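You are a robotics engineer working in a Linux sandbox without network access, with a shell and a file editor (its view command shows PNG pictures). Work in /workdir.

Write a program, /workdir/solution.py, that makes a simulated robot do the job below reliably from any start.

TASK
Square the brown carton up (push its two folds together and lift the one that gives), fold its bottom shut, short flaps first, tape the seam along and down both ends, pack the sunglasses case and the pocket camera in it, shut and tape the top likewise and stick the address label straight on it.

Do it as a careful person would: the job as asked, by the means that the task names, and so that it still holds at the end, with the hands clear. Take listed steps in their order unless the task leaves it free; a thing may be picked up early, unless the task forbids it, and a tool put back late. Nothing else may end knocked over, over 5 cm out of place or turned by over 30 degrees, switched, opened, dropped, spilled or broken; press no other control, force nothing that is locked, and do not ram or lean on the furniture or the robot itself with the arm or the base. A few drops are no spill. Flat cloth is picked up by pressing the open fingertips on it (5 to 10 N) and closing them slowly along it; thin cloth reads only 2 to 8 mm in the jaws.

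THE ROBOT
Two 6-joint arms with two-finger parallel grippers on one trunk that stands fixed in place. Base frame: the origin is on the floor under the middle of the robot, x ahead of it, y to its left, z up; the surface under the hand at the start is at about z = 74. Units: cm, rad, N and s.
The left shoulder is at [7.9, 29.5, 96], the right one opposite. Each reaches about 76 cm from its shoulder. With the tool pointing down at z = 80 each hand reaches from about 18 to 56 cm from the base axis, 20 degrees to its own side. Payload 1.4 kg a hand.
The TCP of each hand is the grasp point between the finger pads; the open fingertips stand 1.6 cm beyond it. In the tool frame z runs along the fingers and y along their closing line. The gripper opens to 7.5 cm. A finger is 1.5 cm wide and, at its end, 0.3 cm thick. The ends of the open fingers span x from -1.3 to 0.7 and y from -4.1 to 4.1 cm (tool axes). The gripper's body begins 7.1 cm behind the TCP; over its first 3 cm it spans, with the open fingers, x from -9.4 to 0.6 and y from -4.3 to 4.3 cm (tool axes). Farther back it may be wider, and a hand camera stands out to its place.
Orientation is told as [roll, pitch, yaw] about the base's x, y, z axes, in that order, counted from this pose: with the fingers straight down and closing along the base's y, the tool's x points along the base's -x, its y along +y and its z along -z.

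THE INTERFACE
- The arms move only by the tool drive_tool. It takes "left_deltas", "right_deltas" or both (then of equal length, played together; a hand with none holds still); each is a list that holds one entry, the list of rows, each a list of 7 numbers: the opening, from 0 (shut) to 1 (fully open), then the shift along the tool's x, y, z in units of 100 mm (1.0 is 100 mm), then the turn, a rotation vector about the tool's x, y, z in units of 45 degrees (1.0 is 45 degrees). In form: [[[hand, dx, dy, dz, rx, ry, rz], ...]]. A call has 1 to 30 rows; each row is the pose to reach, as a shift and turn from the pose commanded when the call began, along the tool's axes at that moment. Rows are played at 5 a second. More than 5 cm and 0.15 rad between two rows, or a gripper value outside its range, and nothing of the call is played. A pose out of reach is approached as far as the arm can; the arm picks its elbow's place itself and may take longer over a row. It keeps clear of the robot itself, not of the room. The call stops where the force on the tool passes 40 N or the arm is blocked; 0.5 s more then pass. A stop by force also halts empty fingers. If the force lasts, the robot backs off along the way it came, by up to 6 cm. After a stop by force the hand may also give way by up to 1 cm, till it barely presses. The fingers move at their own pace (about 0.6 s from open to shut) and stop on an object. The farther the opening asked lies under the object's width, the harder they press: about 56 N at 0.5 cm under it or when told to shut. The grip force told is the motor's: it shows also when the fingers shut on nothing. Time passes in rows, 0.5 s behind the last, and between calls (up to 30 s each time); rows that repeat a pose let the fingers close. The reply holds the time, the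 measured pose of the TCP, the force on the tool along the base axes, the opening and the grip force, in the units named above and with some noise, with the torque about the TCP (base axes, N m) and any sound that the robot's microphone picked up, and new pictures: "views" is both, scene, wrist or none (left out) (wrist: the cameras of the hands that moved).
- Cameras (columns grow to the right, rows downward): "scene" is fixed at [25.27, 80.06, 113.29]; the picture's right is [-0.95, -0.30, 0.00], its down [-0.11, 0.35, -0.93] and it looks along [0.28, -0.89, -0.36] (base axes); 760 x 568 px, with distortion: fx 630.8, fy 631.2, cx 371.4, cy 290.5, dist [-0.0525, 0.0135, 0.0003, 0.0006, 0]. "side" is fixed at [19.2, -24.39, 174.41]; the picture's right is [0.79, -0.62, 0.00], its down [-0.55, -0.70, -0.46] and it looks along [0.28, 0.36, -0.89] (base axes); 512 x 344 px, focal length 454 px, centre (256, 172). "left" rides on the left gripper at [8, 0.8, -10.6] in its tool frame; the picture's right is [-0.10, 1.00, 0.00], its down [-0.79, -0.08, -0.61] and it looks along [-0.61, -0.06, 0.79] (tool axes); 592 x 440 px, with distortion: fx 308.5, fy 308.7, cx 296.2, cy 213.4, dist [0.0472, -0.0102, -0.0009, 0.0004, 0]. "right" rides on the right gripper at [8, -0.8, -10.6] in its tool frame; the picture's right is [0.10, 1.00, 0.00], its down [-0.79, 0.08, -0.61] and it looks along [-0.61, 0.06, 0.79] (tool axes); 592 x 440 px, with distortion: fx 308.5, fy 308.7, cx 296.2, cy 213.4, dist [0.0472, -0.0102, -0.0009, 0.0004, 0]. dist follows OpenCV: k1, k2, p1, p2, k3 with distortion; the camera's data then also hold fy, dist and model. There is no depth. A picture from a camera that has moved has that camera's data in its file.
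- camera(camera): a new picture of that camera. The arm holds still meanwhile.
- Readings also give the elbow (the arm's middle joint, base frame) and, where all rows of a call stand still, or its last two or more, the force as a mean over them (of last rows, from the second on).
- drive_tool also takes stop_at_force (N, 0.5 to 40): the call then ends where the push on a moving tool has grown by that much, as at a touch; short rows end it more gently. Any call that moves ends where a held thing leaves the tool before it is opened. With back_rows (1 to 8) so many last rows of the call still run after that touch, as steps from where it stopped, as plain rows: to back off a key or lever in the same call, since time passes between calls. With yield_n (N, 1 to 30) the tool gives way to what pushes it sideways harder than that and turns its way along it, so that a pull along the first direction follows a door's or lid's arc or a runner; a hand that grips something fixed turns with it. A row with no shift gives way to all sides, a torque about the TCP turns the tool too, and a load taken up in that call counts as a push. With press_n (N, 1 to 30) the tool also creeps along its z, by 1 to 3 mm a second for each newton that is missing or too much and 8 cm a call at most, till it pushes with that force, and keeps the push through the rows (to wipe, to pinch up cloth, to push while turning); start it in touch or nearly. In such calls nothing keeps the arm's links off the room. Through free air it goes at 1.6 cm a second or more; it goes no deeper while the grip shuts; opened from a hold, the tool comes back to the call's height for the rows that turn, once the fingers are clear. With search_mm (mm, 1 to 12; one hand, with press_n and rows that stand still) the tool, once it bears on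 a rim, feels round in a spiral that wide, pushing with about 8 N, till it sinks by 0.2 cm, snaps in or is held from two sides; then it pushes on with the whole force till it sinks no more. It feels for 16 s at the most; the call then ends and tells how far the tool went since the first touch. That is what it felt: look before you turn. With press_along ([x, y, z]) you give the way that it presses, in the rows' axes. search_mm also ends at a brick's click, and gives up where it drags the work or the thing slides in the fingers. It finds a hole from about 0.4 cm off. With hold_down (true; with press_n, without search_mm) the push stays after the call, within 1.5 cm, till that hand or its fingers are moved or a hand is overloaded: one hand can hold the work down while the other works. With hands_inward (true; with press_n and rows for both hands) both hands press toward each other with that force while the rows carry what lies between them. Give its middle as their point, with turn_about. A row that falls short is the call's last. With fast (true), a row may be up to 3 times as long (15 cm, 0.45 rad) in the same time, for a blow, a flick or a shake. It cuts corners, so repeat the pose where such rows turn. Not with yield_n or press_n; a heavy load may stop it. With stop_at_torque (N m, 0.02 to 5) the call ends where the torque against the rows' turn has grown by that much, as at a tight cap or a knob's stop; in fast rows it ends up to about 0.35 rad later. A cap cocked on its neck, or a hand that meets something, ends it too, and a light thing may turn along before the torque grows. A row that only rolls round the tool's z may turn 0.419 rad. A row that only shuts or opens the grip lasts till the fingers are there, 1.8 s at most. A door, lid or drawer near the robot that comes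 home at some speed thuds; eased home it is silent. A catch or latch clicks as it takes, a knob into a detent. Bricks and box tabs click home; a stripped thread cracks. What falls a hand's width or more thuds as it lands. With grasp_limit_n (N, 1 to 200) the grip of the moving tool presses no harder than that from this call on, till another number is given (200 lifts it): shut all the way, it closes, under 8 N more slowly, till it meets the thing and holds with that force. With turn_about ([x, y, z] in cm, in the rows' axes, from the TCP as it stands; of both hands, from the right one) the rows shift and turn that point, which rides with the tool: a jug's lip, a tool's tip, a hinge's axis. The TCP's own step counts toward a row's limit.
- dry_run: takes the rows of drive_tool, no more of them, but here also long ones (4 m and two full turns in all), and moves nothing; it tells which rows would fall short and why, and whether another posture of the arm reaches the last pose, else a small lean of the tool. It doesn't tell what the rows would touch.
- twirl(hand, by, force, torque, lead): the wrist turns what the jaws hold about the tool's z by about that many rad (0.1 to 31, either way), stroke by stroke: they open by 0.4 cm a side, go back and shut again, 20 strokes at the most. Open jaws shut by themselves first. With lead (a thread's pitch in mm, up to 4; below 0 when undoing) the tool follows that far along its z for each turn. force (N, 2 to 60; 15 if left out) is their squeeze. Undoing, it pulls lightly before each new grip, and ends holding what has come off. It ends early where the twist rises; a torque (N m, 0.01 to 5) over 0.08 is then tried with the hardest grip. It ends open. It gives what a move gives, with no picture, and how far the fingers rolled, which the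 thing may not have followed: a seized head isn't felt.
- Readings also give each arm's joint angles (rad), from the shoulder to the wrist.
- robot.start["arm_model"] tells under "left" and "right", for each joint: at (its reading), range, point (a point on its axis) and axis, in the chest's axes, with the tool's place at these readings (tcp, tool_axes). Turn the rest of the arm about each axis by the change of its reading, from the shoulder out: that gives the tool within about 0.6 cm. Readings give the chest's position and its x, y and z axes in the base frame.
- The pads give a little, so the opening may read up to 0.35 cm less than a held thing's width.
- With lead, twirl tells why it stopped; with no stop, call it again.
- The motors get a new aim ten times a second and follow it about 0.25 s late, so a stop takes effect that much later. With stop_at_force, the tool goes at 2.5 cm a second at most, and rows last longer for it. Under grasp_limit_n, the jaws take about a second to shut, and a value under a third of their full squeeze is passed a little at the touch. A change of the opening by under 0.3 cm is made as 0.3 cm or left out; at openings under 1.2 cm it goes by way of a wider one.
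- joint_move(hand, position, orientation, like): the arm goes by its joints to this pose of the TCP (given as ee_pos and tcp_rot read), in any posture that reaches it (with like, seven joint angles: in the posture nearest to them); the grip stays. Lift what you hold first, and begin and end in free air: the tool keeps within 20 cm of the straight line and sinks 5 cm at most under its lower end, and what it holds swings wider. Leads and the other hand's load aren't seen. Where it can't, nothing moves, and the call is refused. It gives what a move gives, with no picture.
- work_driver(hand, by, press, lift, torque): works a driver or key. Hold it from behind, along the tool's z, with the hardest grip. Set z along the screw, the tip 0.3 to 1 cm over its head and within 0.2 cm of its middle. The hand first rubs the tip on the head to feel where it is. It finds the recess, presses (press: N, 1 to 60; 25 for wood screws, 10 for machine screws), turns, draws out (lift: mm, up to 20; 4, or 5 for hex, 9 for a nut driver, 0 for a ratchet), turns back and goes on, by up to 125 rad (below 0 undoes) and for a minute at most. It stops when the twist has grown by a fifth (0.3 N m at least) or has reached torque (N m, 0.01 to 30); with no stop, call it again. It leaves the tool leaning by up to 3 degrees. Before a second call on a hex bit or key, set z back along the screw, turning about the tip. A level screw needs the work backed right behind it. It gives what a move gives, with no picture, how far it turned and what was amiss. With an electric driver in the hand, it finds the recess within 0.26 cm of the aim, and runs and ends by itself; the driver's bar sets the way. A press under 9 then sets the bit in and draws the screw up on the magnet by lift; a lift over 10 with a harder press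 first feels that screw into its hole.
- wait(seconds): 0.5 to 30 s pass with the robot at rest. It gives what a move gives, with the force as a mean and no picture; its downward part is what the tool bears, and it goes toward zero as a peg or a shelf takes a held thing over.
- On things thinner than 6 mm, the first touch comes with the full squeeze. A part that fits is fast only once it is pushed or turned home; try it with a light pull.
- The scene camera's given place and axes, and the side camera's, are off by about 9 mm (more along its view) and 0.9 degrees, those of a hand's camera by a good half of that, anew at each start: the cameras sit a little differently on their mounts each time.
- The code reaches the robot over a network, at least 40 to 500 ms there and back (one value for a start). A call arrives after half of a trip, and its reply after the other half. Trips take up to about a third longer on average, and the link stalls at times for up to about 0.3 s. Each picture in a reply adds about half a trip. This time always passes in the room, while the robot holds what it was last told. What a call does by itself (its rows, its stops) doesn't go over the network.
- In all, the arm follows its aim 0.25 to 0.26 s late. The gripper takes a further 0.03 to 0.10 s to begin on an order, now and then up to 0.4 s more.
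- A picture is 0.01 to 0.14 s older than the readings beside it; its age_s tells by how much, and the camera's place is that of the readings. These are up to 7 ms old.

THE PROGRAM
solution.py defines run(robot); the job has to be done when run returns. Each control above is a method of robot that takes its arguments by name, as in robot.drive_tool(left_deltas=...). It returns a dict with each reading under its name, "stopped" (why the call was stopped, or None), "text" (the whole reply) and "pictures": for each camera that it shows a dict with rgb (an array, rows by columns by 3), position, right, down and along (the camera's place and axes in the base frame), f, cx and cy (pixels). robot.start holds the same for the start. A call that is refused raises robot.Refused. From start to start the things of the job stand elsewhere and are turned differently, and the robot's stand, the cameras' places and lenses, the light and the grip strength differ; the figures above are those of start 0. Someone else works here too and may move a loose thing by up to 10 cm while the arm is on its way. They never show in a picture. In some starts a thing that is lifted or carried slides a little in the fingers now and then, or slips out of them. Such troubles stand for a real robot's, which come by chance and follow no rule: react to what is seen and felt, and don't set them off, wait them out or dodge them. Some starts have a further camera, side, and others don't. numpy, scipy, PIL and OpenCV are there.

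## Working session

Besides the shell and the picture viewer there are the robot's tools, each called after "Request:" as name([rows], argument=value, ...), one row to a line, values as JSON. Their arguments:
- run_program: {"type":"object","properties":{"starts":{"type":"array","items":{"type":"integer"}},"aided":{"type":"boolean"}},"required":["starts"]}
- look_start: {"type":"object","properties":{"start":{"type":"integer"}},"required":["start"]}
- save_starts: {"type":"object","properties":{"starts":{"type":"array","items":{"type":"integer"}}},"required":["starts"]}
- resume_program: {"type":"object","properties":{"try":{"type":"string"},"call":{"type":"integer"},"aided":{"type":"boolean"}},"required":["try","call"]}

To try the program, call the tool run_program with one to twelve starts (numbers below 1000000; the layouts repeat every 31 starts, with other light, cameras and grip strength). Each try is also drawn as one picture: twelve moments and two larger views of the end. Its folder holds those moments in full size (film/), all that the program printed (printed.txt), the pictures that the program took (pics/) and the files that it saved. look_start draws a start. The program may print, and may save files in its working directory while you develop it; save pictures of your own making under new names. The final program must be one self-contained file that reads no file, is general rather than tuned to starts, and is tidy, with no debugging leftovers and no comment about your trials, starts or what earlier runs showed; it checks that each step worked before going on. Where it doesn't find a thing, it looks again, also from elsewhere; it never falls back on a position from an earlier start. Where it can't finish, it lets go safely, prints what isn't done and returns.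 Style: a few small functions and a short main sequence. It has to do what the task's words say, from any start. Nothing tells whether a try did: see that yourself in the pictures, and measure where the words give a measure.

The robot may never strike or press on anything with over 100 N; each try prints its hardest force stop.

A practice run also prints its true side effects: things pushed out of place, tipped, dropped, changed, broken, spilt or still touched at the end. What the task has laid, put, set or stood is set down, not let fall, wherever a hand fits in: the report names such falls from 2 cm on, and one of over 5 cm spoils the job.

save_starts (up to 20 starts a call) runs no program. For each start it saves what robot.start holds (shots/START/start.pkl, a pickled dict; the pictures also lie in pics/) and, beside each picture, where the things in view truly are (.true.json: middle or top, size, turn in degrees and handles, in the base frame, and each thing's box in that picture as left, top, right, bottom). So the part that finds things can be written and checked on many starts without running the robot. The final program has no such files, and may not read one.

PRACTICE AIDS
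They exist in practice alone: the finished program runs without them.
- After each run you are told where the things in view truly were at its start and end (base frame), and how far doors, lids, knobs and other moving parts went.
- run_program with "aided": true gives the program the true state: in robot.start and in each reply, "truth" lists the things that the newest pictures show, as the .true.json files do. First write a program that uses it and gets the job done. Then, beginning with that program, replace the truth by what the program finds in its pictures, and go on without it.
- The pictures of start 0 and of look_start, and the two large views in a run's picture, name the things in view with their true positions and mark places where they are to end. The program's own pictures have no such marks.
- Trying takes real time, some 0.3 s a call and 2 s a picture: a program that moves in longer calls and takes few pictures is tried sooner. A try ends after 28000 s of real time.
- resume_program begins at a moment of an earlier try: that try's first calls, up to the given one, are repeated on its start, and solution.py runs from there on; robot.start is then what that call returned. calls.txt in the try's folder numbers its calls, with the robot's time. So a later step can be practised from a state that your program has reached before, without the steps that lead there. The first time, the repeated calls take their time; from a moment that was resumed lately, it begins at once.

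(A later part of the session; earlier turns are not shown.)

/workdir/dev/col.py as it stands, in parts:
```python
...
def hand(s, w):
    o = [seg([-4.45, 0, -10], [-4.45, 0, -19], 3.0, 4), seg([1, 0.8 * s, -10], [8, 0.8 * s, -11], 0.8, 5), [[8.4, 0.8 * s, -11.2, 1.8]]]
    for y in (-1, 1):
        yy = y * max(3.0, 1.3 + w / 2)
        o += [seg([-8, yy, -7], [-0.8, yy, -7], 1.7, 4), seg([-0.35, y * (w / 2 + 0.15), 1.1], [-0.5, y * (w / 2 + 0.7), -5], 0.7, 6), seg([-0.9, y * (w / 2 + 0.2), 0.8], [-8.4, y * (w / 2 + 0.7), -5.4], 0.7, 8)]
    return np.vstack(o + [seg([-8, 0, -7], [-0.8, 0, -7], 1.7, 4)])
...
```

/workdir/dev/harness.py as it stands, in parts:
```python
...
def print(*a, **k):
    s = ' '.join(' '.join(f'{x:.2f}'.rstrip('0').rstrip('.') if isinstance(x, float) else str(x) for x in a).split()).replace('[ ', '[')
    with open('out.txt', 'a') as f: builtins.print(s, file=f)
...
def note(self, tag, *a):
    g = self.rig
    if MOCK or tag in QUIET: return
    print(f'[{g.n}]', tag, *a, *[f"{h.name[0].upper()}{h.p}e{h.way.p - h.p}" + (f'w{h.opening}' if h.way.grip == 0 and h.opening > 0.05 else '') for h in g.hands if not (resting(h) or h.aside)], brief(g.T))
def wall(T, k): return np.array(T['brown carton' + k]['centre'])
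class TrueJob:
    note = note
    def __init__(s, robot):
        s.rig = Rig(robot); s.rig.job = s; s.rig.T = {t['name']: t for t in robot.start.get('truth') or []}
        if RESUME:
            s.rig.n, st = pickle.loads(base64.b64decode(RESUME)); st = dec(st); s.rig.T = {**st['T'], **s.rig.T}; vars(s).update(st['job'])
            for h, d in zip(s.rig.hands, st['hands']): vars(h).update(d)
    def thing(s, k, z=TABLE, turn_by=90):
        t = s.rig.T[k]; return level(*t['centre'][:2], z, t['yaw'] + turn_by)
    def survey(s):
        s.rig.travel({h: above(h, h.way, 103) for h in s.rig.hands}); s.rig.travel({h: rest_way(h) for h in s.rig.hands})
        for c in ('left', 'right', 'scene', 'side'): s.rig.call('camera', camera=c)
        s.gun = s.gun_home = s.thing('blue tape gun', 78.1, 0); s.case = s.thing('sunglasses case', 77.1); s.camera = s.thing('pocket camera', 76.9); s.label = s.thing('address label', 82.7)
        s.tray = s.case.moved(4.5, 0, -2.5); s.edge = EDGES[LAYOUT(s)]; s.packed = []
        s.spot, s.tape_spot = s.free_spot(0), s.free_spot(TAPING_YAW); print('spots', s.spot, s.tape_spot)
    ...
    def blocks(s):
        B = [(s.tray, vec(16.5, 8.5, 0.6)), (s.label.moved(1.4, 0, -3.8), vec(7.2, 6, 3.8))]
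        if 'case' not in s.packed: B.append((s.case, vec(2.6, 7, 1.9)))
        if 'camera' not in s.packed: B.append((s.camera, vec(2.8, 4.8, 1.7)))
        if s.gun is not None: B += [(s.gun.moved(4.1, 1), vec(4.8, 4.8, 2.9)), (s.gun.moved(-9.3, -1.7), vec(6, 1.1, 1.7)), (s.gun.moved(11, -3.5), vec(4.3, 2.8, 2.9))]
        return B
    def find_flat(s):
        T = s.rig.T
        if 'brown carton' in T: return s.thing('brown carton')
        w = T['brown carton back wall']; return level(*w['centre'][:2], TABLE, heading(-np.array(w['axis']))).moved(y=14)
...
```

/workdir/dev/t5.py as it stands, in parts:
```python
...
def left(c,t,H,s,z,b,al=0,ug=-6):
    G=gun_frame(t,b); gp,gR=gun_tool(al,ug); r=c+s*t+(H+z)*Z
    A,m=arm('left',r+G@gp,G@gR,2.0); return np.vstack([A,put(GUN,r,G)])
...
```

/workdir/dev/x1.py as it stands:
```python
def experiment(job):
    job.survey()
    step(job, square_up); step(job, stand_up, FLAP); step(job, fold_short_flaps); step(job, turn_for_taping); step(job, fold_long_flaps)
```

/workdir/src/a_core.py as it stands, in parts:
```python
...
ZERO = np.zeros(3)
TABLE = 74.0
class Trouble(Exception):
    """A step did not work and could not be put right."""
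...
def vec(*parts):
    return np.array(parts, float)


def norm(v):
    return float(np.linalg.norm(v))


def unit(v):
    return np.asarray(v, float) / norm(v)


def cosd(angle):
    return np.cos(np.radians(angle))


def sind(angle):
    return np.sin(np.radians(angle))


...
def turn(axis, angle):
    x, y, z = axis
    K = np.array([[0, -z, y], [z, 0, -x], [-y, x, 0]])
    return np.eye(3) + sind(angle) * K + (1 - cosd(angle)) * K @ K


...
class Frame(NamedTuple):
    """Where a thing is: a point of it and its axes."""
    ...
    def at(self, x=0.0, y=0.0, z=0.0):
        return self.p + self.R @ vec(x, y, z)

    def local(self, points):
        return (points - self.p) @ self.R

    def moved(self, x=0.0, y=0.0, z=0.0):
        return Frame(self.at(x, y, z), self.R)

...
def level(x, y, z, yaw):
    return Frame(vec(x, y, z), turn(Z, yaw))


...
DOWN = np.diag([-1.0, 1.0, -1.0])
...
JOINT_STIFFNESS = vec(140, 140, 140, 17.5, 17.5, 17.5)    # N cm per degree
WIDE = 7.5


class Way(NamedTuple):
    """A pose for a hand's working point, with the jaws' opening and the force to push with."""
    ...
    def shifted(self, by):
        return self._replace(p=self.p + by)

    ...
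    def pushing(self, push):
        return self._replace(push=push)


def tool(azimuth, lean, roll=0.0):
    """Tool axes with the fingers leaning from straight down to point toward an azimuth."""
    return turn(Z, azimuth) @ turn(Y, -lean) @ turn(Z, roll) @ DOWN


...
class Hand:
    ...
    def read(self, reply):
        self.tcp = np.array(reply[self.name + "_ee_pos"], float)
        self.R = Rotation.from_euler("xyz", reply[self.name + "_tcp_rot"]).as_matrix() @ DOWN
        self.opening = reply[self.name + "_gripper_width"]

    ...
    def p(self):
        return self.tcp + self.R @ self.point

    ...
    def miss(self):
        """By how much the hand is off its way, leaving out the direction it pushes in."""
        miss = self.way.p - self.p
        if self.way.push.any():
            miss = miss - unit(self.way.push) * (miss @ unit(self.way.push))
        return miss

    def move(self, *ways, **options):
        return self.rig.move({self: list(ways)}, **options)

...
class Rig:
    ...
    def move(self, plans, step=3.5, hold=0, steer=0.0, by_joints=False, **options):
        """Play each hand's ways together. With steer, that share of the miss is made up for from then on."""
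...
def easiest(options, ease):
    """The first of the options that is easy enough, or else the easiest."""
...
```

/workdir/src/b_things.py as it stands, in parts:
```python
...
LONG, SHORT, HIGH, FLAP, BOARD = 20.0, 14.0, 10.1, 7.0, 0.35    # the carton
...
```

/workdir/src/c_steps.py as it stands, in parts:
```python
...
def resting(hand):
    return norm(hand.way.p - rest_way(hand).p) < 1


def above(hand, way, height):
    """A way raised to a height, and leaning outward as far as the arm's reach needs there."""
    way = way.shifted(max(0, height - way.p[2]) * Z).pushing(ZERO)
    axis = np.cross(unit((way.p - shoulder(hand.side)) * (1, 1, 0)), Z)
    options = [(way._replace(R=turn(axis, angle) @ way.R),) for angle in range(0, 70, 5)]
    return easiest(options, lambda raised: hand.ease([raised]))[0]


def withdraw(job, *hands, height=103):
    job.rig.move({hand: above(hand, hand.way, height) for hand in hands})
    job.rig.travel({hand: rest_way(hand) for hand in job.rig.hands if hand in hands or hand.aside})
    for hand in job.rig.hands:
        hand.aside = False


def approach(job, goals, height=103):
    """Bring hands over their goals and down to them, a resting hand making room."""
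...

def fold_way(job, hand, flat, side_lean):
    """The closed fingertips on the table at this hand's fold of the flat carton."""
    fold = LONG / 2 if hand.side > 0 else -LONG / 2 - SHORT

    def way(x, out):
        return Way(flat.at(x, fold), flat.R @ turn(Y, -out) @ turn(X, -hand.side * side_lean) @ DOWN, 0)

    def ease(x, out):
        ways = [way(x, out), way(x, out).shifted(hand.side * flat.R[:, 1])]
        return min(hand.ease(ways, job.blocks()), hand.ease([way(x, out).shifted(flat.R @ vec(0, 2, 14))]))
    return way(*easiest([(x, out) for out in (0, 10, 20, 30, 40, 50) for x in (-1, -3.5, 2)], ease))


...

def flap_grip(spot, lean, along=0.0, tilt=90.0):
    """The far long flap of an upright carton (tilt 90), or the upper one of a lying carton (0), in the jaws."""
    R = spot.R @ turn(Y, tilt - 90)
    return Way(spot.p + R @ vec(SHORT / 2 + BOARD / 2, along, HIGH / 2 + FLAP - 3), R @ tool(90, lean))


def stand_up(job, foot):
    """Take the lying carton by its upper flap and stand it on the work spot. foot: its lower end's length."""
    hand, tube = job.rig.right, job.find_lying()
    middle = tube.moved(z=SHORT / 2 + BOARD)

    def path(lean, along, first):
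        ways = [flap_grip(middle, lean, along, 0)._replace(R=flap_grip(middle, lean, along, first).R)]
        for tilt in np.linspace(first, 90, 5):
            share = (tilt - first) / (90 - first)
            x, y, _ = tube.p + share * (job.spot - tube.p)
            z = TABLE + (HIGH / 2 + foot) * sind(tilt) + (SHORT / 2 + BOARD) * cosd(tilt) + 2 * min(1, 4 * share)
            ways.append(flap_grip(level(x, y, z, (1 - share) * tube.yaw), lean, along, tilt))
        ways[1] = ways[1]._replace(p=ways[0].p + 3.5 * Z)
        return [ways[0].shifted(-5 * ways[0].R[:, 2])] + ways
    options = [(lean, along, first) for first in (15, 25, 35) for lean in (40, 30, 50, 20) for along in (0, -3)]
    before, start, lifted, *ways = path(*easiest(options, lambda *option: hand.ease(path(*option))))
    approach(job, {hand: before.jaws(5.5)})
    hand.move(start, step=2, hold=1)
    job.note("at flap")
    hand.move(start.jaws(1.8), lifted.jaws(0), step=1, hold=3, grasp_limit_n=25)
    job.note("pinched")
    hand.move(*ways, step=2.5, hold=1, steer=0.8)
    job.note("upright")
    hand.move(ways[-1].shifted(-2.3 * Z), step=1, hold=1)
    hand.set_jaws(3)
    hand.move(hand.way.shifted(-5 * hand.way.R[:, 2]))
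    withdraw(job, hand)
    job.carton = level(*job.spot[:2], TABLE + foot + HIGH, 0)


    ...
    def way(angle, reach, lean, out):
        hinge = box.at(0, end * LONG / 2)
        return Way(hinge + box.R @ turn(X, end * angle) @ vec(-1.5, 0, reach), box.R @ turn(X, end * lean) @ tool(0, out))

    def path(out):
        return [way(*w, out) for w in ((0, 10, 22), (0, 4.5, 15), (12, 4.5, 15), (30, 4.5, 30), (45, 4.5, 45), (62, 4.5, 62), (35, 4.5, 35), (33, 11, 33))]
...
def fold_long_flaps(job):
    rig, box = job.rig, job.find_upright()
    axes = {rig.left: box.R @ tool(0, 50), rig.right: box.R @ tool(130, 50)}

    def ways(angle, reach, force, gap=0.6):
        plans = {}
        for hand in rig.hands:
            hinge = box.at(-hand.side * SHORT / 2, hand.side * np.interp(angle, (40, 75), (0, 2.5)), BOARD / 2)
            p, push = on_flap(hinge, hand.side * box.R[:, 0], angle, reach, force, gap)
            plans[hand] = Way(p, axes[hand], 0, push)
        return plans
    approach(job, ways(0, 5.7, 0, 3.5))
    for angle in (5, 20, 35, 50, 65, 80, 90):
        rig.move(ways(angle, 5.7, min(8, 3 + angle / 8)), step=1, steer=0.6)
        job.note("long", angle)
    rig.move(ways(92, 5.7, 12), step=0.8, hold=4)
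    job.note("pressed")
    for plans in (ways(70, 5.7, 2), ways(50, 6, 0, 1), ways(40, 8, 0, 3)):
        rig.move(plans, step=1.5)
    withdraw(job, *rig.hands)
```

Request:
run_program(starts=[15], aided=true)

```text
start 15: the program ran to its end; ended at 171 s after 90 calls; force stops 0; side effects: none; picture: runs/038_start15/film.png
truly, at the start (base frame, cm): brown carton middle [42.8, 9.9, 74.2], turned -93.0 degrees; sunglasses case middle [49.8, -32.9, 77.1], turned -105.0 degrees; brown carton inside top [38.3, 10.2, 81.3], turned -93.0 degrees; pocket camera middle [41.8, -30.8, 76.9], turned -105.0 degrees; address label middle [61.2, -35.8, 82.7], turned -105.0 degrees; brown carton left bottom flap middle [34.7, 13.3, 74.8], turned to 0.0 degrees (shut 90.0, open 0.0); brown carton front bottom flap middle [34.1, 10.4, 74.2], turned to 0.0 degrees (shut 90.0, open 0.0); brown carton left wall middle [42.9, 12.9, 74.8], turned to 2.0 degrees (shut 90.0, open 0.0); brown carton back bottom flap middle [33.5, -3.6, 75.1], turned to 0.0 degrees (shut 90.0, open 0.0); brown carton back wall middle [42.1, -4.0, 75.1], turned to 178.0 degrees (shut 90.0, open 0.0); brown carton right bottom flap middle [33.7, -6.6, 74.4], turned to -0.0 degrees (shut 90.0, open 0.0); brown carton left top flap middle [51.2, 12.5, 74.8], turned to 0.0 degrees (shut 90.0, open 0.0); brown carton right wall middle [41.9, -7.1, 74.4], turned to 2.0 degrees (shut 90.0, open 0.0); brown carton front top flap middle [51.4, 9.5, 74.2], turned to 0.0 degrees (shut 90.0, open 0.0); brown carton back top flap middle [50.7, -4.5, 75.1], turned to 0.0 degrees (shut 90.0, open 0.0); blue tape gun middle [45.5, 31.2, 78.1], turned 4.0 degrees
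truly, at the end (base frame, cm): brown carton middle [43.7, 2.9, 74.2], turned -90.0 degrees; sunglasses case middle [49.8, -32.9, 77.1], turned -104.0 degrees; brown carton inside top [39.2, 2.9, 81.3], turned -90.0 degrees; pocket camera middle [41.8, -30.8, 76.9], turned -104.0 degrees; address label middle [61.2, -35.9, 82.7], turned -104.0 degrees; brown carton back top flap middle [52.3, -11.1, 75.1], turned to 0.0 degrees (shut 90.0, open 0.0); brown carton back bottom flap middle [35.0, -11.1, 75.1], turned to 0.0 degrees (shut 90.0, open 0.0); brown carton back wall middle [43.7, -11.1, 75.1], turned to 178.0 degrees (shut 90.0, open 0.0); brown carton front top flap middle [52.3, 2.9, 74.2], turned to 0.0 degrees (shut 90.0, open 0.0); brown carton front bottom flap middle [35.1, 2.9, 74.2], turned to 0.0 degrees (shut 90.0, open 0.0); brown carton left top flap middle [51.9, 5.9, 74.8], turned to 0.0 degrees (shut 90.0, open 0.0); brown carton left bottom flap middle [35.4, 5.9, 74.8], turned to 0.0 degrees (shut 90.0, open 0.0); brown carton left wall middle [43.7, 5.9, 74.8], turned to 2.0 degrees (shut 90.0, open 0.0); carton leaflet middle [75.3, 8.3, 87.3], turned -90.0 degrees; lost property board middle [54.1, -34.0, 74.6], turned -104.0 degrees; label feeder middle [63.7, -36.5, 78.9], turned -104.0 degrees
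truly, parts that move: brown carton left bottom flap turns from 90 (shut) to 0 (open) degrees: 0 at the start, 0 to 0 on the way, 0 at the end; brown carton front bottom flap turns from 90 (shut) to 0 (open) degrees: 0 at the start, 0 to 0 on the way, 0 at the end; brown carton left wall turns from 90 (shut) to 0 (open) degrees: 2 at the start, 2 to 2 on the way, 2 at the end; brown carton back bottom flap turns from 90 (shut) to 0 (open) degrees: 0 at the start, 0 to 0 on the way, 0 at the end; brown carton back wall turns from 90 (shut) to 0 (open) degrees: 178 at the start, 178 to 178 on the way, 178 at the end; brown carton right bottom flap turns from 90 (shut) to 0 (open) degrees: -0 at the start, -0 to -0 on the way, -0 at the end; brown carton left top flap turns from 90 (shut) to 0 (open) degrees: 0 at the start, 0 to 0 on the way, 0 at the end; brown carton right wall turns from 90 (shut) to 0 (open) degrees: 2 at the start, 2 to 2 on the way, 2 at the end
```

```bash
cd /workdir; dev/o
```

```text
/workdir/runs/038_start15
spots [36. 0. 74.] [36. 0. 74.]
[14] touch 74.45 L[42.4 20.7 74.1]e[-0.1 -1.5 -0. ] R[40.7 -13.4 74.7]e[-0.1 0.2 -0.3] C[42.9,10.3,74.2]y-93t0 lw=2
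[15] push 7 -6.12 L[41.3 17.8 74.4]e[1. 2.9 -0.3] R[41.5 -10.2 76.1]e[-0.8 -3.2 -1.3] C[42.5,7.8,74.2]y-91t0 lw=2
[16] push 8 -6.59 L[41.2 17.4 74.4]e[1.2 3.2 -0.3] R[41.5 -9.8 78.3]e[-0.8 -3.6 -1. ] C[42.5,7.4,74.2]y-90t0 lw=2
[17] push 13 -10.89 L[40.4 15.2 75.2]e[2. 5.4 -1.1] R[41.5 -7.6 79.5]e[-0.8 -5.8 -2.2] C[42.3,6.7,74.2]y-89t0 lw=2
[18] push 17 -14.29 L[39.8 13.4 76. ]e[2.5 7.2 -1.9] R[41.6 -5.8 80.2]e[-0.9 -7.6 -3. ] C[42.3,6.7,74.2]y-89t0 lw=2
[19] arc 18 -11.99 L[40.4 14.8 75.4]e[2. 5.8 -1.3] R[41.5 -6.7 80.3]e[-0.7 -6.1 -2. ] C[42.3,6.7,74.2]y-89t0 lw=2
[20] arc 26 -10.2 L[40.7 15.8 75. ]e[1.7 4.8 -0.9] R[41.5 -7.1 81.4]e[-0.8 -4.9 -1.4] C[42.3,6.7,74.2]y-89t0 lw=2
[21] arc 35 -8.92 L[40.9 16.4 74.8]e[1.4 4.3 -0.7] R[41.4 -7.6 82.6]e[-0.6 -3.4 -0.7] C[42.4,7.0,74.2]y-90t0 lw=2
[22] arc 50 -7.92 L[41.4 15.3 74.8]e[0.9 2.4 -0.7] R[41.1 -9. 84.6]e[-0.3 -2.7 -0.2] C[42.9,6.1,74.2]y-90t0 lw=2
[23] arc 70 -8.88 L[42.2 12.2 74.8]e[-0.2 1.4 -0.7] R[41. -10. 86.7]e[-0.2 -1.7 0.1] C[43.7,3.2,74.2]y-90t0 lw=2
[24] arc 85 -9.24 L[42.4 10.4 74.9]e[-0.6 -0.7 -0.8] R[40.8 -11. 87.3]e[-0.1 -1.2 0.1] C[43.8,2.4,74.2]y-90t0 lw=2
[26] crease 100 L[42.3 8.7 74.9]e[-0.5 1. -0.9] R[41.4 -6.7 87.6]e[-0.4 -1.4 -0.9] C[43.8,2.3,74.2]y-90t0 lw=2
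[27] crease 112 L[42.3 8.7 74.9]e[-0.5 1. -0.9] R[41.1 -4.4 86.1]e[0. -1.1 -0. ] C[43.8,2.3,74.2]y-90t0 lw=2
[28] crease 125 L[42.3 8.7 74.9]e[-0.5 1. -0.9] R[41.2 -2.3 84.3]e[0.1 -0.7 0.5] C[43.8,2.3,74.2]y-90t0 lw=2
[29] crease 135 L[42.3 8.7 74.9]e[-0.5 1. -0.9] R[41.3 -0.9 82.7]e[0.1 -0.4 0.8] C[43.8,2.3,74.2]y-90t0 lw=2
[30] crease 138 L[42.3 8.7 74.9]e[-0.5 1. -0.9] R[41.2 -0.2 81.9]e[0.2 -0.7 1.2] C[43.8,2.3,74.2]y-90t0 lw=2
[34] == square_up C[43.7,2.9,74.2]y-90t0 lw=2
[37] at flap R[34.4 -4.3 88.2]e[0.2 0.2 0.3] C[43.7,2.9,74.2]y-90t0 lw=2
[38] pinched R[34.6 -4.2 91.5]e[0. 0.1 0.6] C[43.7,2.9,74.2]y-90t0 lw=2
[39] upright R[43.2 0. 97. ]e[0. -0. 0.1] C[43.7,2.9,74.2]y-90t0 lw=2
[44] == stand_up C[43.7,2.9,74.2]y-90t0 lw=2
[48] pinched right 28 R[42. 4.9 83.1]e[0.2 0.1 0.9]w2.59 C[43.7,2.9,74.2]y-90t0 lw=2
[49] bent R[42.3 2.1 81.5]e[-0.1 -0.2 0.2] C[43.7,2.9,74.2]y-90t0 lw=2
[58] pinched left 28 L[41.9 -13.1 83.3]e[0.2 -0.1 0.7]w2.4 C[43.7,2.9,74.2]y-90t0 lw=2
[59] bent L[42.2 -10.2 81.7]e[-0.1 0.1 0.1] C[43.7,2.9,74.2]y-90t0 lw=2
[67] short 20 L[43.4 3.8 85.1]e[0.3 0.8 -0.1] R[43.4 -11.9 85.1]e[0.2 -0.9 -0.1] C[43.7,2.9,74.2]y-90t0 lw=2
[68] short 40 L[43.2 2.3 83.7]e[0.5 0.5 0.5] R[43.2 -10.3 83.9]e[0.4 -0.7 0.4] C[43.7,2.9,74.2]y-90t0 lw=2
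[69] short 60 L[43.1 1.8 81.7]e[0.5 -0.1 1.1] R[43. -9.7 81.8]e[0.6 -0.2 1. ] C[43.7,2.9,74.2]y-90t0 lw=2
[70] short 80 L[43.1 1.7 79.6]e[0.6 -0.6 1.5] R[43. -9.8 79.8]e[0.6 0.5 1.4] C[43.7,2.9,74.2]y-90t0 lw=2
[71] short 100 L[43.2 2.3 77.6]e[0.5 -1.2 1.8] R[42.8 -10.4 77.6]e[0.8 1.1 1.9] C[43.7,2.9,74.2]y-90t0 lw=2
[72] short 115 L[43.1 3.1 76. ]e[0.6 -1.8 2.2] R[43. -10.9 76.1]e[0.7 1.4 2. ] C[43.7,2.9,74.2]y-90t0 lw=2
[73] short 130 L[43.3 3.4 75.5]e[0.4 -1.5 1.5] R[43.2 -11.2 75.7]e[0.4 1.2 1.3] C[43.7,2.9,74.2]y-90t0 lw=2
[74] short 140 L[43.3 3.5 75.4]e[0.3 -1.1 0.9] R[43.2 -11.4 75.7]e[0.4 0.8 0.7] C[43.7,2.9,74.2]y-90t0 lw=2
[75] pressed L[43.3 3.6 75.4]e[0.4 -1.3 1. ] R[43.2 -11.5 75.6]e[0.4 1. 0.7] C[43.7,2.9,74.2]y-90t0 lw=2
[80] == fold_short_flaps C[43.7,2.9,74.2]y-90t0 lw=2
[89] == turn_for_taping C[43.7,2.9,74.2]y-90t0 lw=2
[90] STOP None ['right hand out of reach, approached as far as the arm can: row 18 (row 18: joint 6 at its end (1 is at the shoulder); short by 1.4 cm and 0.122 rad)']
, FLAP); step(job, fold_short_flaps); step(job, turn_for_taping); step(job, fold_long_flaps) ~~~~^^^^^^^^^^^^^^^^^^^^^^ File "solution.py", line 679, in step f(job, *a); job.note('== ' + f.__name__) ~^^^^^^^^^ File "solution.py", line 579, in fold_long_flaps approach(job, ways(0, 5.7, 0, 3.5)) ~~~~~~~~^^^^^^^^^^^^^^^^^^^^^^^^^^^ File "solution.py", line 385, in approach job.rig.travel(plans) ~~~~~~~~~~~~~~^^^^^^^ File "solution.py", line 330, in travel raise Trouble("an arm was stopped on its way") <run_path>.Trouble: an arm was stopped on its way
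```

```bash
cd /workdir/dev; cat > x2.py <<'E'
def trial(job, height, lean):
    flat = job.find_flat(); rig, left, right = job.rig, job.rig.left, job.rig.right
    across = flat.R[:, 1]
    ways = {left: fold_way(job, left, flat, 20), right: fold_way(job, right, flat, lean)}
    beside = {hand: way.shifted(0.9 * hand.side * across) for hand, way in ways.items()}
    if resting(left): approach(job, {hand: way.shifted(2.5 * Z) for hand, way in beside.items()}, 92)
    else:
        rig.move({h: h.way.pushing(ZERO)._replace(p=h.p + 2.5 * Z) for h in rig.hands}); left.bias = right.bias = ZERO
        rig.move({hand: way.shifted(2.5 * Z) for hand, way in beside.items()}, hold=1, steer=0.8)
    rig.move({hand: way.shifted(-0.8 * Z) for hand, way in beside.items()}, step=1, hold=2)
    z0 = right.p[2]; o = f'h{height} lean{lean} z0={z0:.2f}:'
    ways = {hand: way.shifted((hand.p[2] - TABLE) * Z) for hand, way in ways.items()}
    ways[right] = ways[right].shifted(height * Z)
    for ahead in (-0.9, -0.6, -0.3, 0, 0.3):
        rig.move({left: ways[left].shifted(-ahead * across).pushing(-2 * across - 4 * Z), right: ways[right].shifted(ahead * across).pushing(across)}, step=0.4, hold=1)
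        right.bias = right.bias + 0.9 * right.miss(); o += f' {right.p[2] - z0:.2f}'
    low, fold = ways[left]._replace(p=left.p), ways[right]._replace(p=right.p); o += f' d={(left.p - right.p) @ across:.1f}'
    def lifted(shift, force):
        top = fold.shifted(flat.R @ shift); line = unit(top.p - low.p)
        return {left: low.pushing(force * line * (1, 1, 0) - 4 * Z), right: top.pushing(-force * line)}
    for lift, force in ((0, 4), (0, 7), (2.5, 8), (2.5, 11), (2.5, 14), (2.5, 17), (2.5, 20)):
        rig.move(lifted(lift * Z, force), step=0.4, hold=1); lw = rig.T['brown carton left wall']['now']; d = norm(left.p - right.p) - norm(low.p - fold.p)
        o += f' | F{force} z{right.p[2] - z0:.2f} d{d:.1f} lw{lw:.0f}'
        if lw > 7 or d < -2: break
    rig.move(lifted(1.0 * Z, 2), step=0.6); rig.move({h: h.way.pushing(ZERO).shifted(h.side * across) for h in rig.hands}, hold=2)
    print(o, 'rest', rig.T['brown carton left wall']['now'])
def experiment(job):
    job.survey()
    for h, lean in ((0.2, 18), (0.8, 18), (0.35, 18), (0.65, 18), (0.5, 18), (0.1, 3)): trial(job, h, lean)
E
./mk x2.py 038 6; ./mock 15
```

```text
calls 104 seconds 164.2
trial l.things 1 15:-0.5@690
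```

Request:
resume_program(try="038_start15", call=6, aided=true)

```text
start 15: the program ran to its end; ended at 182 s after 104 calls; force stops 0; side effects: tape board is still touched; picture: runs/039_start15/film.png
truly, at the start (base frame, cm): brown carton middle [42.8, 9.9, 74.2], turned -93.0 degrees; sunglasses case middle [49.8, -32.9, 77.1], turned -105.0 degrees; brown carton inside top [38.3, 10.2, 81.3], turned -93.0 degrees; pocket camera middle [41.8, -30.8, 76.9], turned -105.0 degrees; address label middle [61.2, -35.8, 82.7], turned -105.0 degrees; brown carton left bottom flap middle [34.7, 13.3, 74.8], turned to 0.0 degrees (shut 90.0, open 0.0); brown carton front bottom flap middle [34.1, 10.4, 74.2], turned to 0.0 degrees (shut 90.0, open 0.0); brown carton left wall middle [42.9, 12.9, 74.8], turned to 2.0 degrees (shut 90.0, open 0.0); brown carton back bottom flap middle [33.5, -3.6, 75.1], turned to 0.0 degrees (shut 90.0, open 0.0); brown carton back wall middle [42.1, -4.0, 75.1], turned to 178.0 degrees (shut 90.0, open 0.0); brown carton right bottom flap middle [33.7, -6.6, 74.4], turned to -0.0 degrees (shut 90.0, open 0.0); brown carton left top flap middle [51.2, 12.5, 74.8], turned to 0.0 degrees (shut 90.0, open 0.0); brown carton right wall middle [41.9, -7.1, 74.4], turned to 2.0 degrees (shut 90.0, open 0.0); brown carton front top flap middle [51.4, 9.5, 74.2], turned to 0.0 degrees (shut 90.0, open 0.0); brown carton back top flap middle [50.7, -4.5, 75.1], turned to 0.0 degrees (shut 90.0, open 0.0); blue tape gun middle [45.5, 31.2, 78.1], turned 4.0 degrees
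truly, at the end (base frame, cm): brown carton middle [43.0, 12.4, 74.2], turned -94.0 degrees; sunglasses case middle [49.8, -32.9, 77.1], turned -105.0 degrees; brown carton inside top [38.5, 12.8, 81.3], turned -94.0 degrees; pocket camera middle [41.8, -30.8, 76.9], turned -105.0 degrees; address label middle [61.2, -35.8, 82.7], turned -105.0 degrees; brown carton left wall middle [43.2, 15.4, 74.8], turned to 2.0 degrees (shut 90.0, open 0.0); brown carton right wall middle [41.7, -4.5, 74.4], turned to 2.0 degrees (shut 90.0, open 0.0); tape gun board middle [46.1, 31.4, 74.6], turned -87.0 degrees; blue tape gun middle [45.4, 31.4, 78.1], turned 3.0 degrees; brown carton left bottom flap middle [35.0, 16.1, 74.8], turned to 0.2 degrees (shut 90.0, open 0.0); brown carton right bottom flap middle [33.4, -3.9, 74.4], turned to -0.1 degrees (shut 90.0, open 0.0); brown carton back wall middle [41.9, -1.5, 75.1], turned to 178.0 degrees (shut 90.0, open 0.0); brown carton left top flap middle [51.4, 14.8, 74.8], turned to 0.0 degrees (shut 90.0, open 0.0); brown carton back bottom flap middle [33.3, -0.8, 75.0], turned to 0.1 degrees (shut 90.0, open 0.0); brown carton front bottom flap middle [34.4, 13.1, 74.2], turned to 0.0 degrees (shut 90.0, open 0.0); brown carton back top flap middle [50.5, -2.2, 75.0], turned to 0.1 degrees (shut 90.0, open 0.0)
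truly, parts that move: brown carton left bottom flap turns from 90 (shut) to 0 (open) degrees: 0 at the start, 0 to 0.2 on the way, 0.2 at the end; brown carton front bottom flap turns from 90 (shut) to 0 (open) degrees: 0 at the start, -0.1 to 0.1 on the way, 0 at the end; brown carton left wall turns from 90 (shut) to 0 (open) degrees: 2 at the start, 2 to 11.7 on the way, 2 at the end; brown carton back bottom flap turns from 90 (shut) to 0 (open) degrees: 0 at the start, 0 to 0.1 on the way, 0.1 at the end; brown carton back wall turns from 90 (shut) to 0 (open) degrees: 178 at the start, 168.3 to 178 on the way, 178 at the end; brown carton right bottom flap turns from 90 (shut) to 0 (open) degrees: -0 at the start, -0.1 to -0 on the way, -0.1 at the end; brown carton left top flap turns from 90 (shut) to 0 (open) degrees: 0 at the start, 0 to 0 on the way, 0 at the end; brown carton right wall turns from 90 (shut) to 0 (open) degrees: 2 at the start, 2 to 11.7 on the way, 2 at the end
```

```bash
cd /workdir; dev/o
```

```text
/workdir/runs/039_start15
spots [36. 0. 74.] [36. 0. 74.]
h0.2 lean18 z0=73.80: 0.11 0.15 0.24 0.28 0.29 d=34.2 | F4 z0.38 d-0.7 lw2 | F7 z0.39 d-0.9 lw2 | F8 z2.41 d-0.9 lw2 | F11 z2.44 d-1.1 lw2 | F14 z2.49 d-1.3 lw2 | F17 z2.50 d-1.4 lw2 | F20 z2.55 d-1.6 lw2 rest 2
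h0.8 lean18 z0=73.80: 0.40 0.82 0.92 0.88 0.87 d=34.2 | F4 z1.01 d-0.7 lw2 | F7 z1.03 d-0.9 lw2 | F8 z2.93 d-0.9 lw2 | F11 z3.20 d-1.0 lw2 | F14 z3.23 d-1.2 lw2 | F17 z3.33 d-1.5 lw11 rest 2
h0.35 lean18 z0=73.82: 0.11 0.20 0.46 0.48 0.44 d=34.2 | F4 z0.61 d-0.7 lw2 | F7 z0.66 d-0.9 lw2 | F8 z2.60 d-0.9 lw2 | F11 z2.85 d-1.1 lw2 | F14 z2.94 d-1.3 lw4 | F17 z3.02 d-1.6 lw11 rest 2
h0.65 lean18 z0=73.81: 0.16 0.60 0.69 0.73 0.85 d=33.7 | F4 z0.85 d-0.2 lw2 | F7 z0.82 d-0.4 lw2 | F8 z2.94 d-0.4 lw2 | F11 z3.09 d-0.6 lw2 | F14 z3.18 d-0.8 lw2 | F17 z3.25 d-1.1 lw12 rest 2
h0.5 lean18 z0=73.82: 0.18 0.40 0.50 0.52 0.69 d=33.7 | F4 z0.76 d-0.2 lw2 | F7 z0.86 d-0.4 lw2 | F8 z2.89 d-0.4 lw2 | F11 z3.03 d-0.6 lw2 | F14 z3.07 d-0.8 lw6 | F17 z3.19 d-1.1 lw12 rest 2
h0.1 lean3 z0=73.89: 0.07 0.08 0.09 0.20 0.19 d=33.6 | F4 z0.23 d-0.2 lw2 | F7 z0.23 d-0.4 lw2 | F8 z2.13 d-0.4 lw2 | F11 z2.20 d-0.6 lw2 | F14 z2.25 d-0.8 lw2 | F17 z2.28 d-1.0 lw2 | F20 z2.28 d-1.2 lw2 rest 2
```

```bash
cd /workdir/dev
python3 - <<'E'
s=open('../src/c_steps.py').read()
a=s.index('def fold_way'); b=s.index('def flap_grip')
s=s[:a]+'''def fold_ways(job, flat):
    """Each hand's shut fingertips on the table at its fold, leaning so as to clear what stands beside it."""
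    def way(hand, x, lean, out):
        fold = LONG / 2 if hand.side > 0 else -LONG / 2 - SHORT
        return Way(flat.at(x, fold), flat.R @ turn(Y, -out) @ turn(X, -hand.side * lean) @ DOWN, 0)

    def best(hand, x):
        def ease(lean, out):
            low = way(hand, x, lean, out)
            high = low.shifted(flat.R @ vec(0, 2, 14)) if hand.side < 0 else low
            return hand.ease([low.shifted(0.7 * hand.side * flat.R[:, 1]), high], job.blocks())
        option = easiest([(lean, out) for lean in (19, 14) for out in (10, 20, 30, 40, 50)], ease)
        return ease(*option), way(hand, x, *option)
    places = (-1, -3, 1, -4.5, 3, -7, -9)
    left, right = ({x: best(hand, x) for x in places} for hand in job.rig.hands)
    pairs = [(a, b) for b in places[:5] for a in places if abs(a - b) <= 4.5]
    a, b = easiest(sorted(pairs, key=lambda pair: abs(pair[0] - pair[1])), lambda a, b: min(left[a][0], right[b][0]))
    return {job.rig.left: left[a][1], job.rig.right: right[b][1]}


def meet_folds(job, flat, height):
    """Feel for the table, then close in on the folds with the right fingertip level with its crease."""
    rig, left, right = job.rig, job.rig.left, job.rig.right
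    across, ways = flat.R[:, 1], fold_ways(job, flat)
    beside = {hand: way.shifted(0.9 * hand.side * across) for hand, way in ways.items()}
    approach(job, {hand: way.shifted(2.5 * Z) for hand, way in beside.items()}, 92)
    rig.move({hand: way.shifted(-0.9 * Z) for hand, way in beside.items()}, step=1, hold=2)
    ways = {hand: way.shifted((hand.p[2] - TABLE) * Z) for hand, way in ways.items()}
    for ahead in (-0.9, -0.6, -0.3, 0, 0.3):
        rig.move({left: ways[left].shifted(-ahead * across).pushing(-2 * across - 4 * Z),
                  right: ways[right].shifted(ahead * across + height * Z).pushing(across)}, step=0.4, hold=1)
        right.bias = right.bias + 0.9 * right.miss()
    return ways[left]._replace(p=left.p), ways[right]._replace(p=right.p)


def open_fold(job, flat, height, force):
    """Push the folds together and lift the right one. Tells "open", "locked" or "slipped"."""
    rig, left, right = job.rig, job.rig.left, job.rig.right
    low, fold = meet_folds(job, flat, height)

    def push(angle, newtons, slide=0.0):
        top = fold.shifted(flat.R @ vec(0, 13.3 - 13.3 * cosd(angle) - slide, 13.3 * max(0, sind(angle) - 0.035)))
        foot = low.shifted(-slide * flat.R[:, 1])
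        line = newtons * unit(top.p - foot.p)
        rig.move({left: foot.pushing(line * (1, 1, 0) - 4 * Z), right: top.pushing(-line)}, step=0.5, hold=1)
        job.note("push", angle, newtons, norm(left.p - right.p))
        return norm(left.p - right.p)
    span = push(0, 7)
    outcome = "slipped"
    if span > norm(low.p - fold.p) - 2.5 and all(push(13, newtons) > span - 3 for newtons in (8, 14, force)):
        push(20, 13), push(28, 11)
        outcome = "open" if push(40, 7) < span - 1.0 else "locked"
    if outcome == "open":
        for angle, newtons, slide in ((52, 6, 3), (70, 4, 7), (85, 3, 11)):
            push(angle, newtons, slide)
    else:
        push(4, 3)
        rig.move({hand: hand.way.pushing(ZERO).shifted(3 * Z + 0.5 * hand.side * flat.R[:, 1]) for hand in rig.hands})
        withdraw(job, left, right)
    return outcome


def crease_walls(job, flat):
    """Bend the opened walls past square, so that they spring back to it."""
    rig, left, right = job.rig, job.rig.left, job.rig.right
    tube = flat.moved(y=flat.local(left.p)[1] - LONG / 2 - 0.3)
    x = tube.local(right.p)[0]
    feet = [(Way(left.way.p + 0.3 * Z, flat.R @ turn(Y, -out) @ turn(X, -48) @ DOWN, 0, flat.R @ vec(0, -3, -3)),) for out in (10, 20, 30, 40)]
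    foot, = easiest(feet, lambda way: left.ease([way, way.shifted(tube.R @ vec(0, 7, 12))]))
    R = turn(flat.R[:, 0], 12) @ right.way.R

    def wall(angle, force):
        slope = turn(X, -angle)
        return Way(tube.at(x, -LONG / 2, BOARD) + tube.R @ slope @ vec(0, -12.5, -0.4), R, 0, force * tube.R @ slope @ Z)
    left.move(foot)
    for angle in (100, 112, 125, 135):
        right.move(wall(angle, 4), step=1, hold=1, steer=0.5)
        job.note("crease", angle)
    right.move(wall(138, 6), hold=10)
    job.note("crease", 138)
    rig.move({right: [wall(120, 0), wall(100, 0), wall(80, 0).shifted(tube.R @ vec(0, -1.5, 2))],
              left: [foot, foot, foot.pushing(ZERO).shifted(tube.R @ vec(0, 3, 2))]}, step=1.5)
    left.move(above(left, left.way.shifted(tube.R @ vec(0, 2, 0)), 88))
    withdraw(job, left, right)
    return tube


def square_up(job):
    height, force = 0.5, 20
    for _ in range(6):
        flat = job.find_flat()
        outcome = open_fold(job, flat, height, force)
        job.note(outcome)
        if outcome == "open":
            job.carton = crease_walls(job, flat)
            return
        height, force = (height + 0.2, min(force + 2, 24)) if outcome == "locked" else (height - 0.25, force)
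    raise Trouble("the carton's fold did not give")


'''+s[b:]
s=s.replace("axes = {rig.left: box.R @ tool(0, 50), rig.right: box.R @ tool(130, 50)}","axes = {rig.left: box.R @ tool(0, 50), rig.right: box.R @ tool(125, 50, -20)}")
open('../src/c_steps.py','w').write(s)
s=open('harness.py').read()
s=s.replace("(s.gun.moved(4.1, 1), vec(4.8, 4.8, 2.9)),","*[(Frame(s.gun.at(4.1, 1), turn(Z, a)), vec(4.9, 2.7, 2.9)) for a in (0, 60, 120)],")
s=s.replace("TrueJob:\n    note = note","TrueJob:\n    note = note")
open('harness.py','w').write(s)
s=open('mock').read()
s=s.replace("W={}\n","_of=M['open_fold']\ndef of(job,flat,h,f):\n    return _of(job,flat,h,f)\nW={}\n")
open('mock','w').write(s)
E
./mk x1.py; ./mock
```

```text
calls 100 seconds 161.2
crease_walls l.room 31 8:-2.3@469 14:-0.3@469 7:-0.2@469 10:-0.2@469 12:-0.2@469
stand_up r.room 6 22:-2.1@512 19:-1.1@511 24:-0.7@511 26:-0.7@511 3:-0.4@511
meet_folds l.things 5 14:-0.4@415 30:-0.2@415 7:-0.1@415 8:-0.1@415 25:-0.1@415
crease_walls l.things 1 8:-0.6@471
stand_up r.reach 1 8:2.9@516
turn_for_taping r.reach 1 8:2.1@587
fold_long_flaps r.reach 1 8:-0.1@608
meet_folds r.things 6 14:-0.9@415 16:-0.8@415 28:-0.6@415 10:-0.2@415 18:-0.1@415
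meet_folds r.room 3 13:-1.3@415 17:-1.3@415 22:-0.7@415
meet_folds l.room 2 18:-1.5@415 14:-1.3@415
```

```bash
cd /workdir/dev; python3 - <<'E'
s=open('../src/c_steps.py').read()
s=s.replace("for out in (10, 20, 30, 40, 50)], ease)","for out in (10, 20, 30, 38)], ease)")
s=s.replace("turn(X, -48) @ DOWN, 0, flat.R @ vec(0, -3, -3)),) for out in (10, 20, 30, 40)]","turn(X, -48) @ DOWN, 0, flat.R @ vec(0, -3, -3)),) for out in (0, 10, 20)]")
s=s.replace("left.ease([way, way.shifted(tube.R @ vec(0, 7, 12))])","left.ease([way])")
s=s.replace("for lean in (40, 30, 50, 20) for along in (0, -3)]","for lean in (40, 30, 50, 60) for along in (0, -3, 3)]")
s=s.replace("lambda *option: hand.ease(path(*option))))","lambda *option: hand.ease(path(*option), [DECK])))")
open('../src/c_steps.py','w').write(s)
s=open('../src/a_core.py').read()
s=s.replace("WIDE = 7.5\n","WIDE = 7.5\nDECK = (level(0, 0, 77, 0), vec(16, 60, 10))    # what the arms stand on\n")
open('../src/a_core.py','w').write(s)
E
./mk x1.py 038 6; ./mock 8 13 14 15 19 22
```

```text
calls 100 seconds 161.6
meet_folds l.things 2 14:-1.1@416 8:-0.1@416
crease_walls l.things 1 8:-1.2@470
crease_walls l.room 6 15:-0.5@470 13:-0.4@470 19:-0.4@470 22:-0.4@470 14:-0.3@470
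turn_for_taping r.reach 1 8:2.1@588
fold_long_flaps r.reach 1 8:-0.1@609
meet_folds r.things 1 14:-0.9@416
stand_up r.room 2 15:-0.0@512 22:0.4@513
meet_folds r.room 1 22:-0.7@416
```

Request:
resume_program(try="038_start15", call=6, aided=true)

```text
start 15: the program ran to its end; ended at 194 s after 104 calls; force stops 2, the hardest at 40 N; side effects: none; picture: runs/040_start15/film.png
truly, at the start (base frame, cm): brown carton middle [42.8, 9.9, 74.2], turned -93.0 degrees; sunglasses case middle [49.8, -32.9, 77.1], turned -105.0 degrees; brown carton inside top [38.3, 10.2, 81.3], turned -93.0 degrees; pocket camera middle [41.8, -30.8, 76.9], turned -105.0 degrees; address label middle [61.2, -35.8, 82.7], turned -105.0 degrees; brown carton left bottom flap middle [34.7, 13.3, 74.8], turned to 0.0 degrees (shut 90.0, open 0.0); brown carton front bottom flap middle [34.1, 10.4, 74.2], turned to 0.0 degrees (shut 90.0, open 0.0); brown carton left wall middle [42.9, 12.9, 74.8], turned to 2.0 degrees (shut 90.0, open 0.0); brown carton back bottom flap middle [33.5, -3.6, 75.1], turned to 0.0 degrees (shut 90.0, open 0.0); brown carton back wall middle [42.1, -4.0, 75.1], turned to 178.0 degrees (shut 90.0, open 0.0); brown carton right bottom flap middle [33.7, -6.6, 74.4], turned to -0.0 degrees (shut 90.0, open 0.0); brown carton left top flap middle [51.2, 12.5, 74.8], turned to 0.0 degrees (shut 90.0, open 0.0); brown carton right wall middle [41.9, -7.1, 74.4], turned to 2.0 degrees (shut 90.0, open 0.0); brown carton front top flap middle [51.4, 9.5, 74.2], turned to 0.0 degrees (shut 90.0, open 0.0); brown carton back top flap middle [50.7, -4.5, 75.1], turned to 0.0 degrees (shut 90.0, open 0.0); blue tape gun middle [45.5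, 31.2, 78.1], turned 4.0 degrees
truly, at the end (base frame, cm): brown carton middle [30.6, 6.4, 86.1], turned -137.0 degrees; sunglasses case middle [49.8, -32.9, 77.1], turned -105.0 degrees; brown carton inside top [35.5, 1.1, 90.6], turned -137.0 degrees; pocket camera middle [41.8, -30.8, 76.9], turned -105.0 degrees; address label middle [61.2, -35.8, 82.7], turned -105.0 degrees; brown carton front bottom flap middle [32.5, 4.4, 93.4], turned to 51.5 degrees (shut 90.0, open 0.0); brown carton right bottom flap middle [30.7, -3.3, 91.0], turned to 87.4 degrees (shut 90.0, open 0.0); brown carton right wall middle [28.1, -5.7, 86.1], turned to 90.7 degrees (shut 90.0, open 0.0); brown carton back bottom flap middle [38.6, -2.0, 93.5], turned to 50.3 degrees (shut 90.0, open 0.0); brown carton left bottom flap middle [40.5, 5.6, 91.0], turned to 87.4 degrees (shut 90.0, open 0.0); brown carton back wall middle [40.5, -4.0, 86.1], turned to 89.3 degrees (shut 90.0, open 0.0); brown carton left wall middle [43.0, 8.1, 86.1], turned to 90.7 degrees (shut 90.0, open 0.0); brown carton right top flap middle [28.1, -5.7, 77.9], turned to 0.0 degrees (shut 90.0, open 0.0); brown carton front top flap middle [30.7, 6.3, 77.5], turned to 1.4 degrees (shut 90.0, open 0.0); brown carton back top flap middle [40.5, -4.0, 77.5], turned to 0.2 degrees (shut 90.0, open 0.0); brown carton left top flap middle [43.0, 8.1, 77.9], turned to -0.0 degrees (shut 90.0, open 0.0)
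truly, parts that move: brown carton left bottom flap turns from 90 (shut) to 0 (open) degrees: 0 at the start, 0 to 146 on the way, 87.4 at the end; brown carton front bottom flap turns from 90 (shut) to 0 (open) degrees: 0 at the start, -0.1 to 90.3 on the way, 51.5 at the end; brown carton left wall turns from 90 (shut) to 0 (open) degrees: 2 at the start, 2 to 135 on the way, 90.7 at the end; brown carton back bottom flap turns from 90 (shut) to 0 (open) degrees: 0 at the start, -10 to 90.3 on the way, 50.3 at the end; brown carton back wall turns from 90 (shut) to 0 (open) degrees: 178 at the start, 45 to 178 on the way, 89.3 at the end; brown carton right bottom flap turns from 90 (shut) to 0 (open) degrees: -0 at the start, -0 to 87.4 on the way, 87.4 at the end; brown carton left top flap turns from 90 (shut) to 0 (open) degrees: 0 at the start, 0 to 0 on the way, -0 at the end; brown carton right wall turns from 90 (shut) to 0 (open) degrees: 2 at the start, 2 to 135 on the way, 90.7 at the end
```

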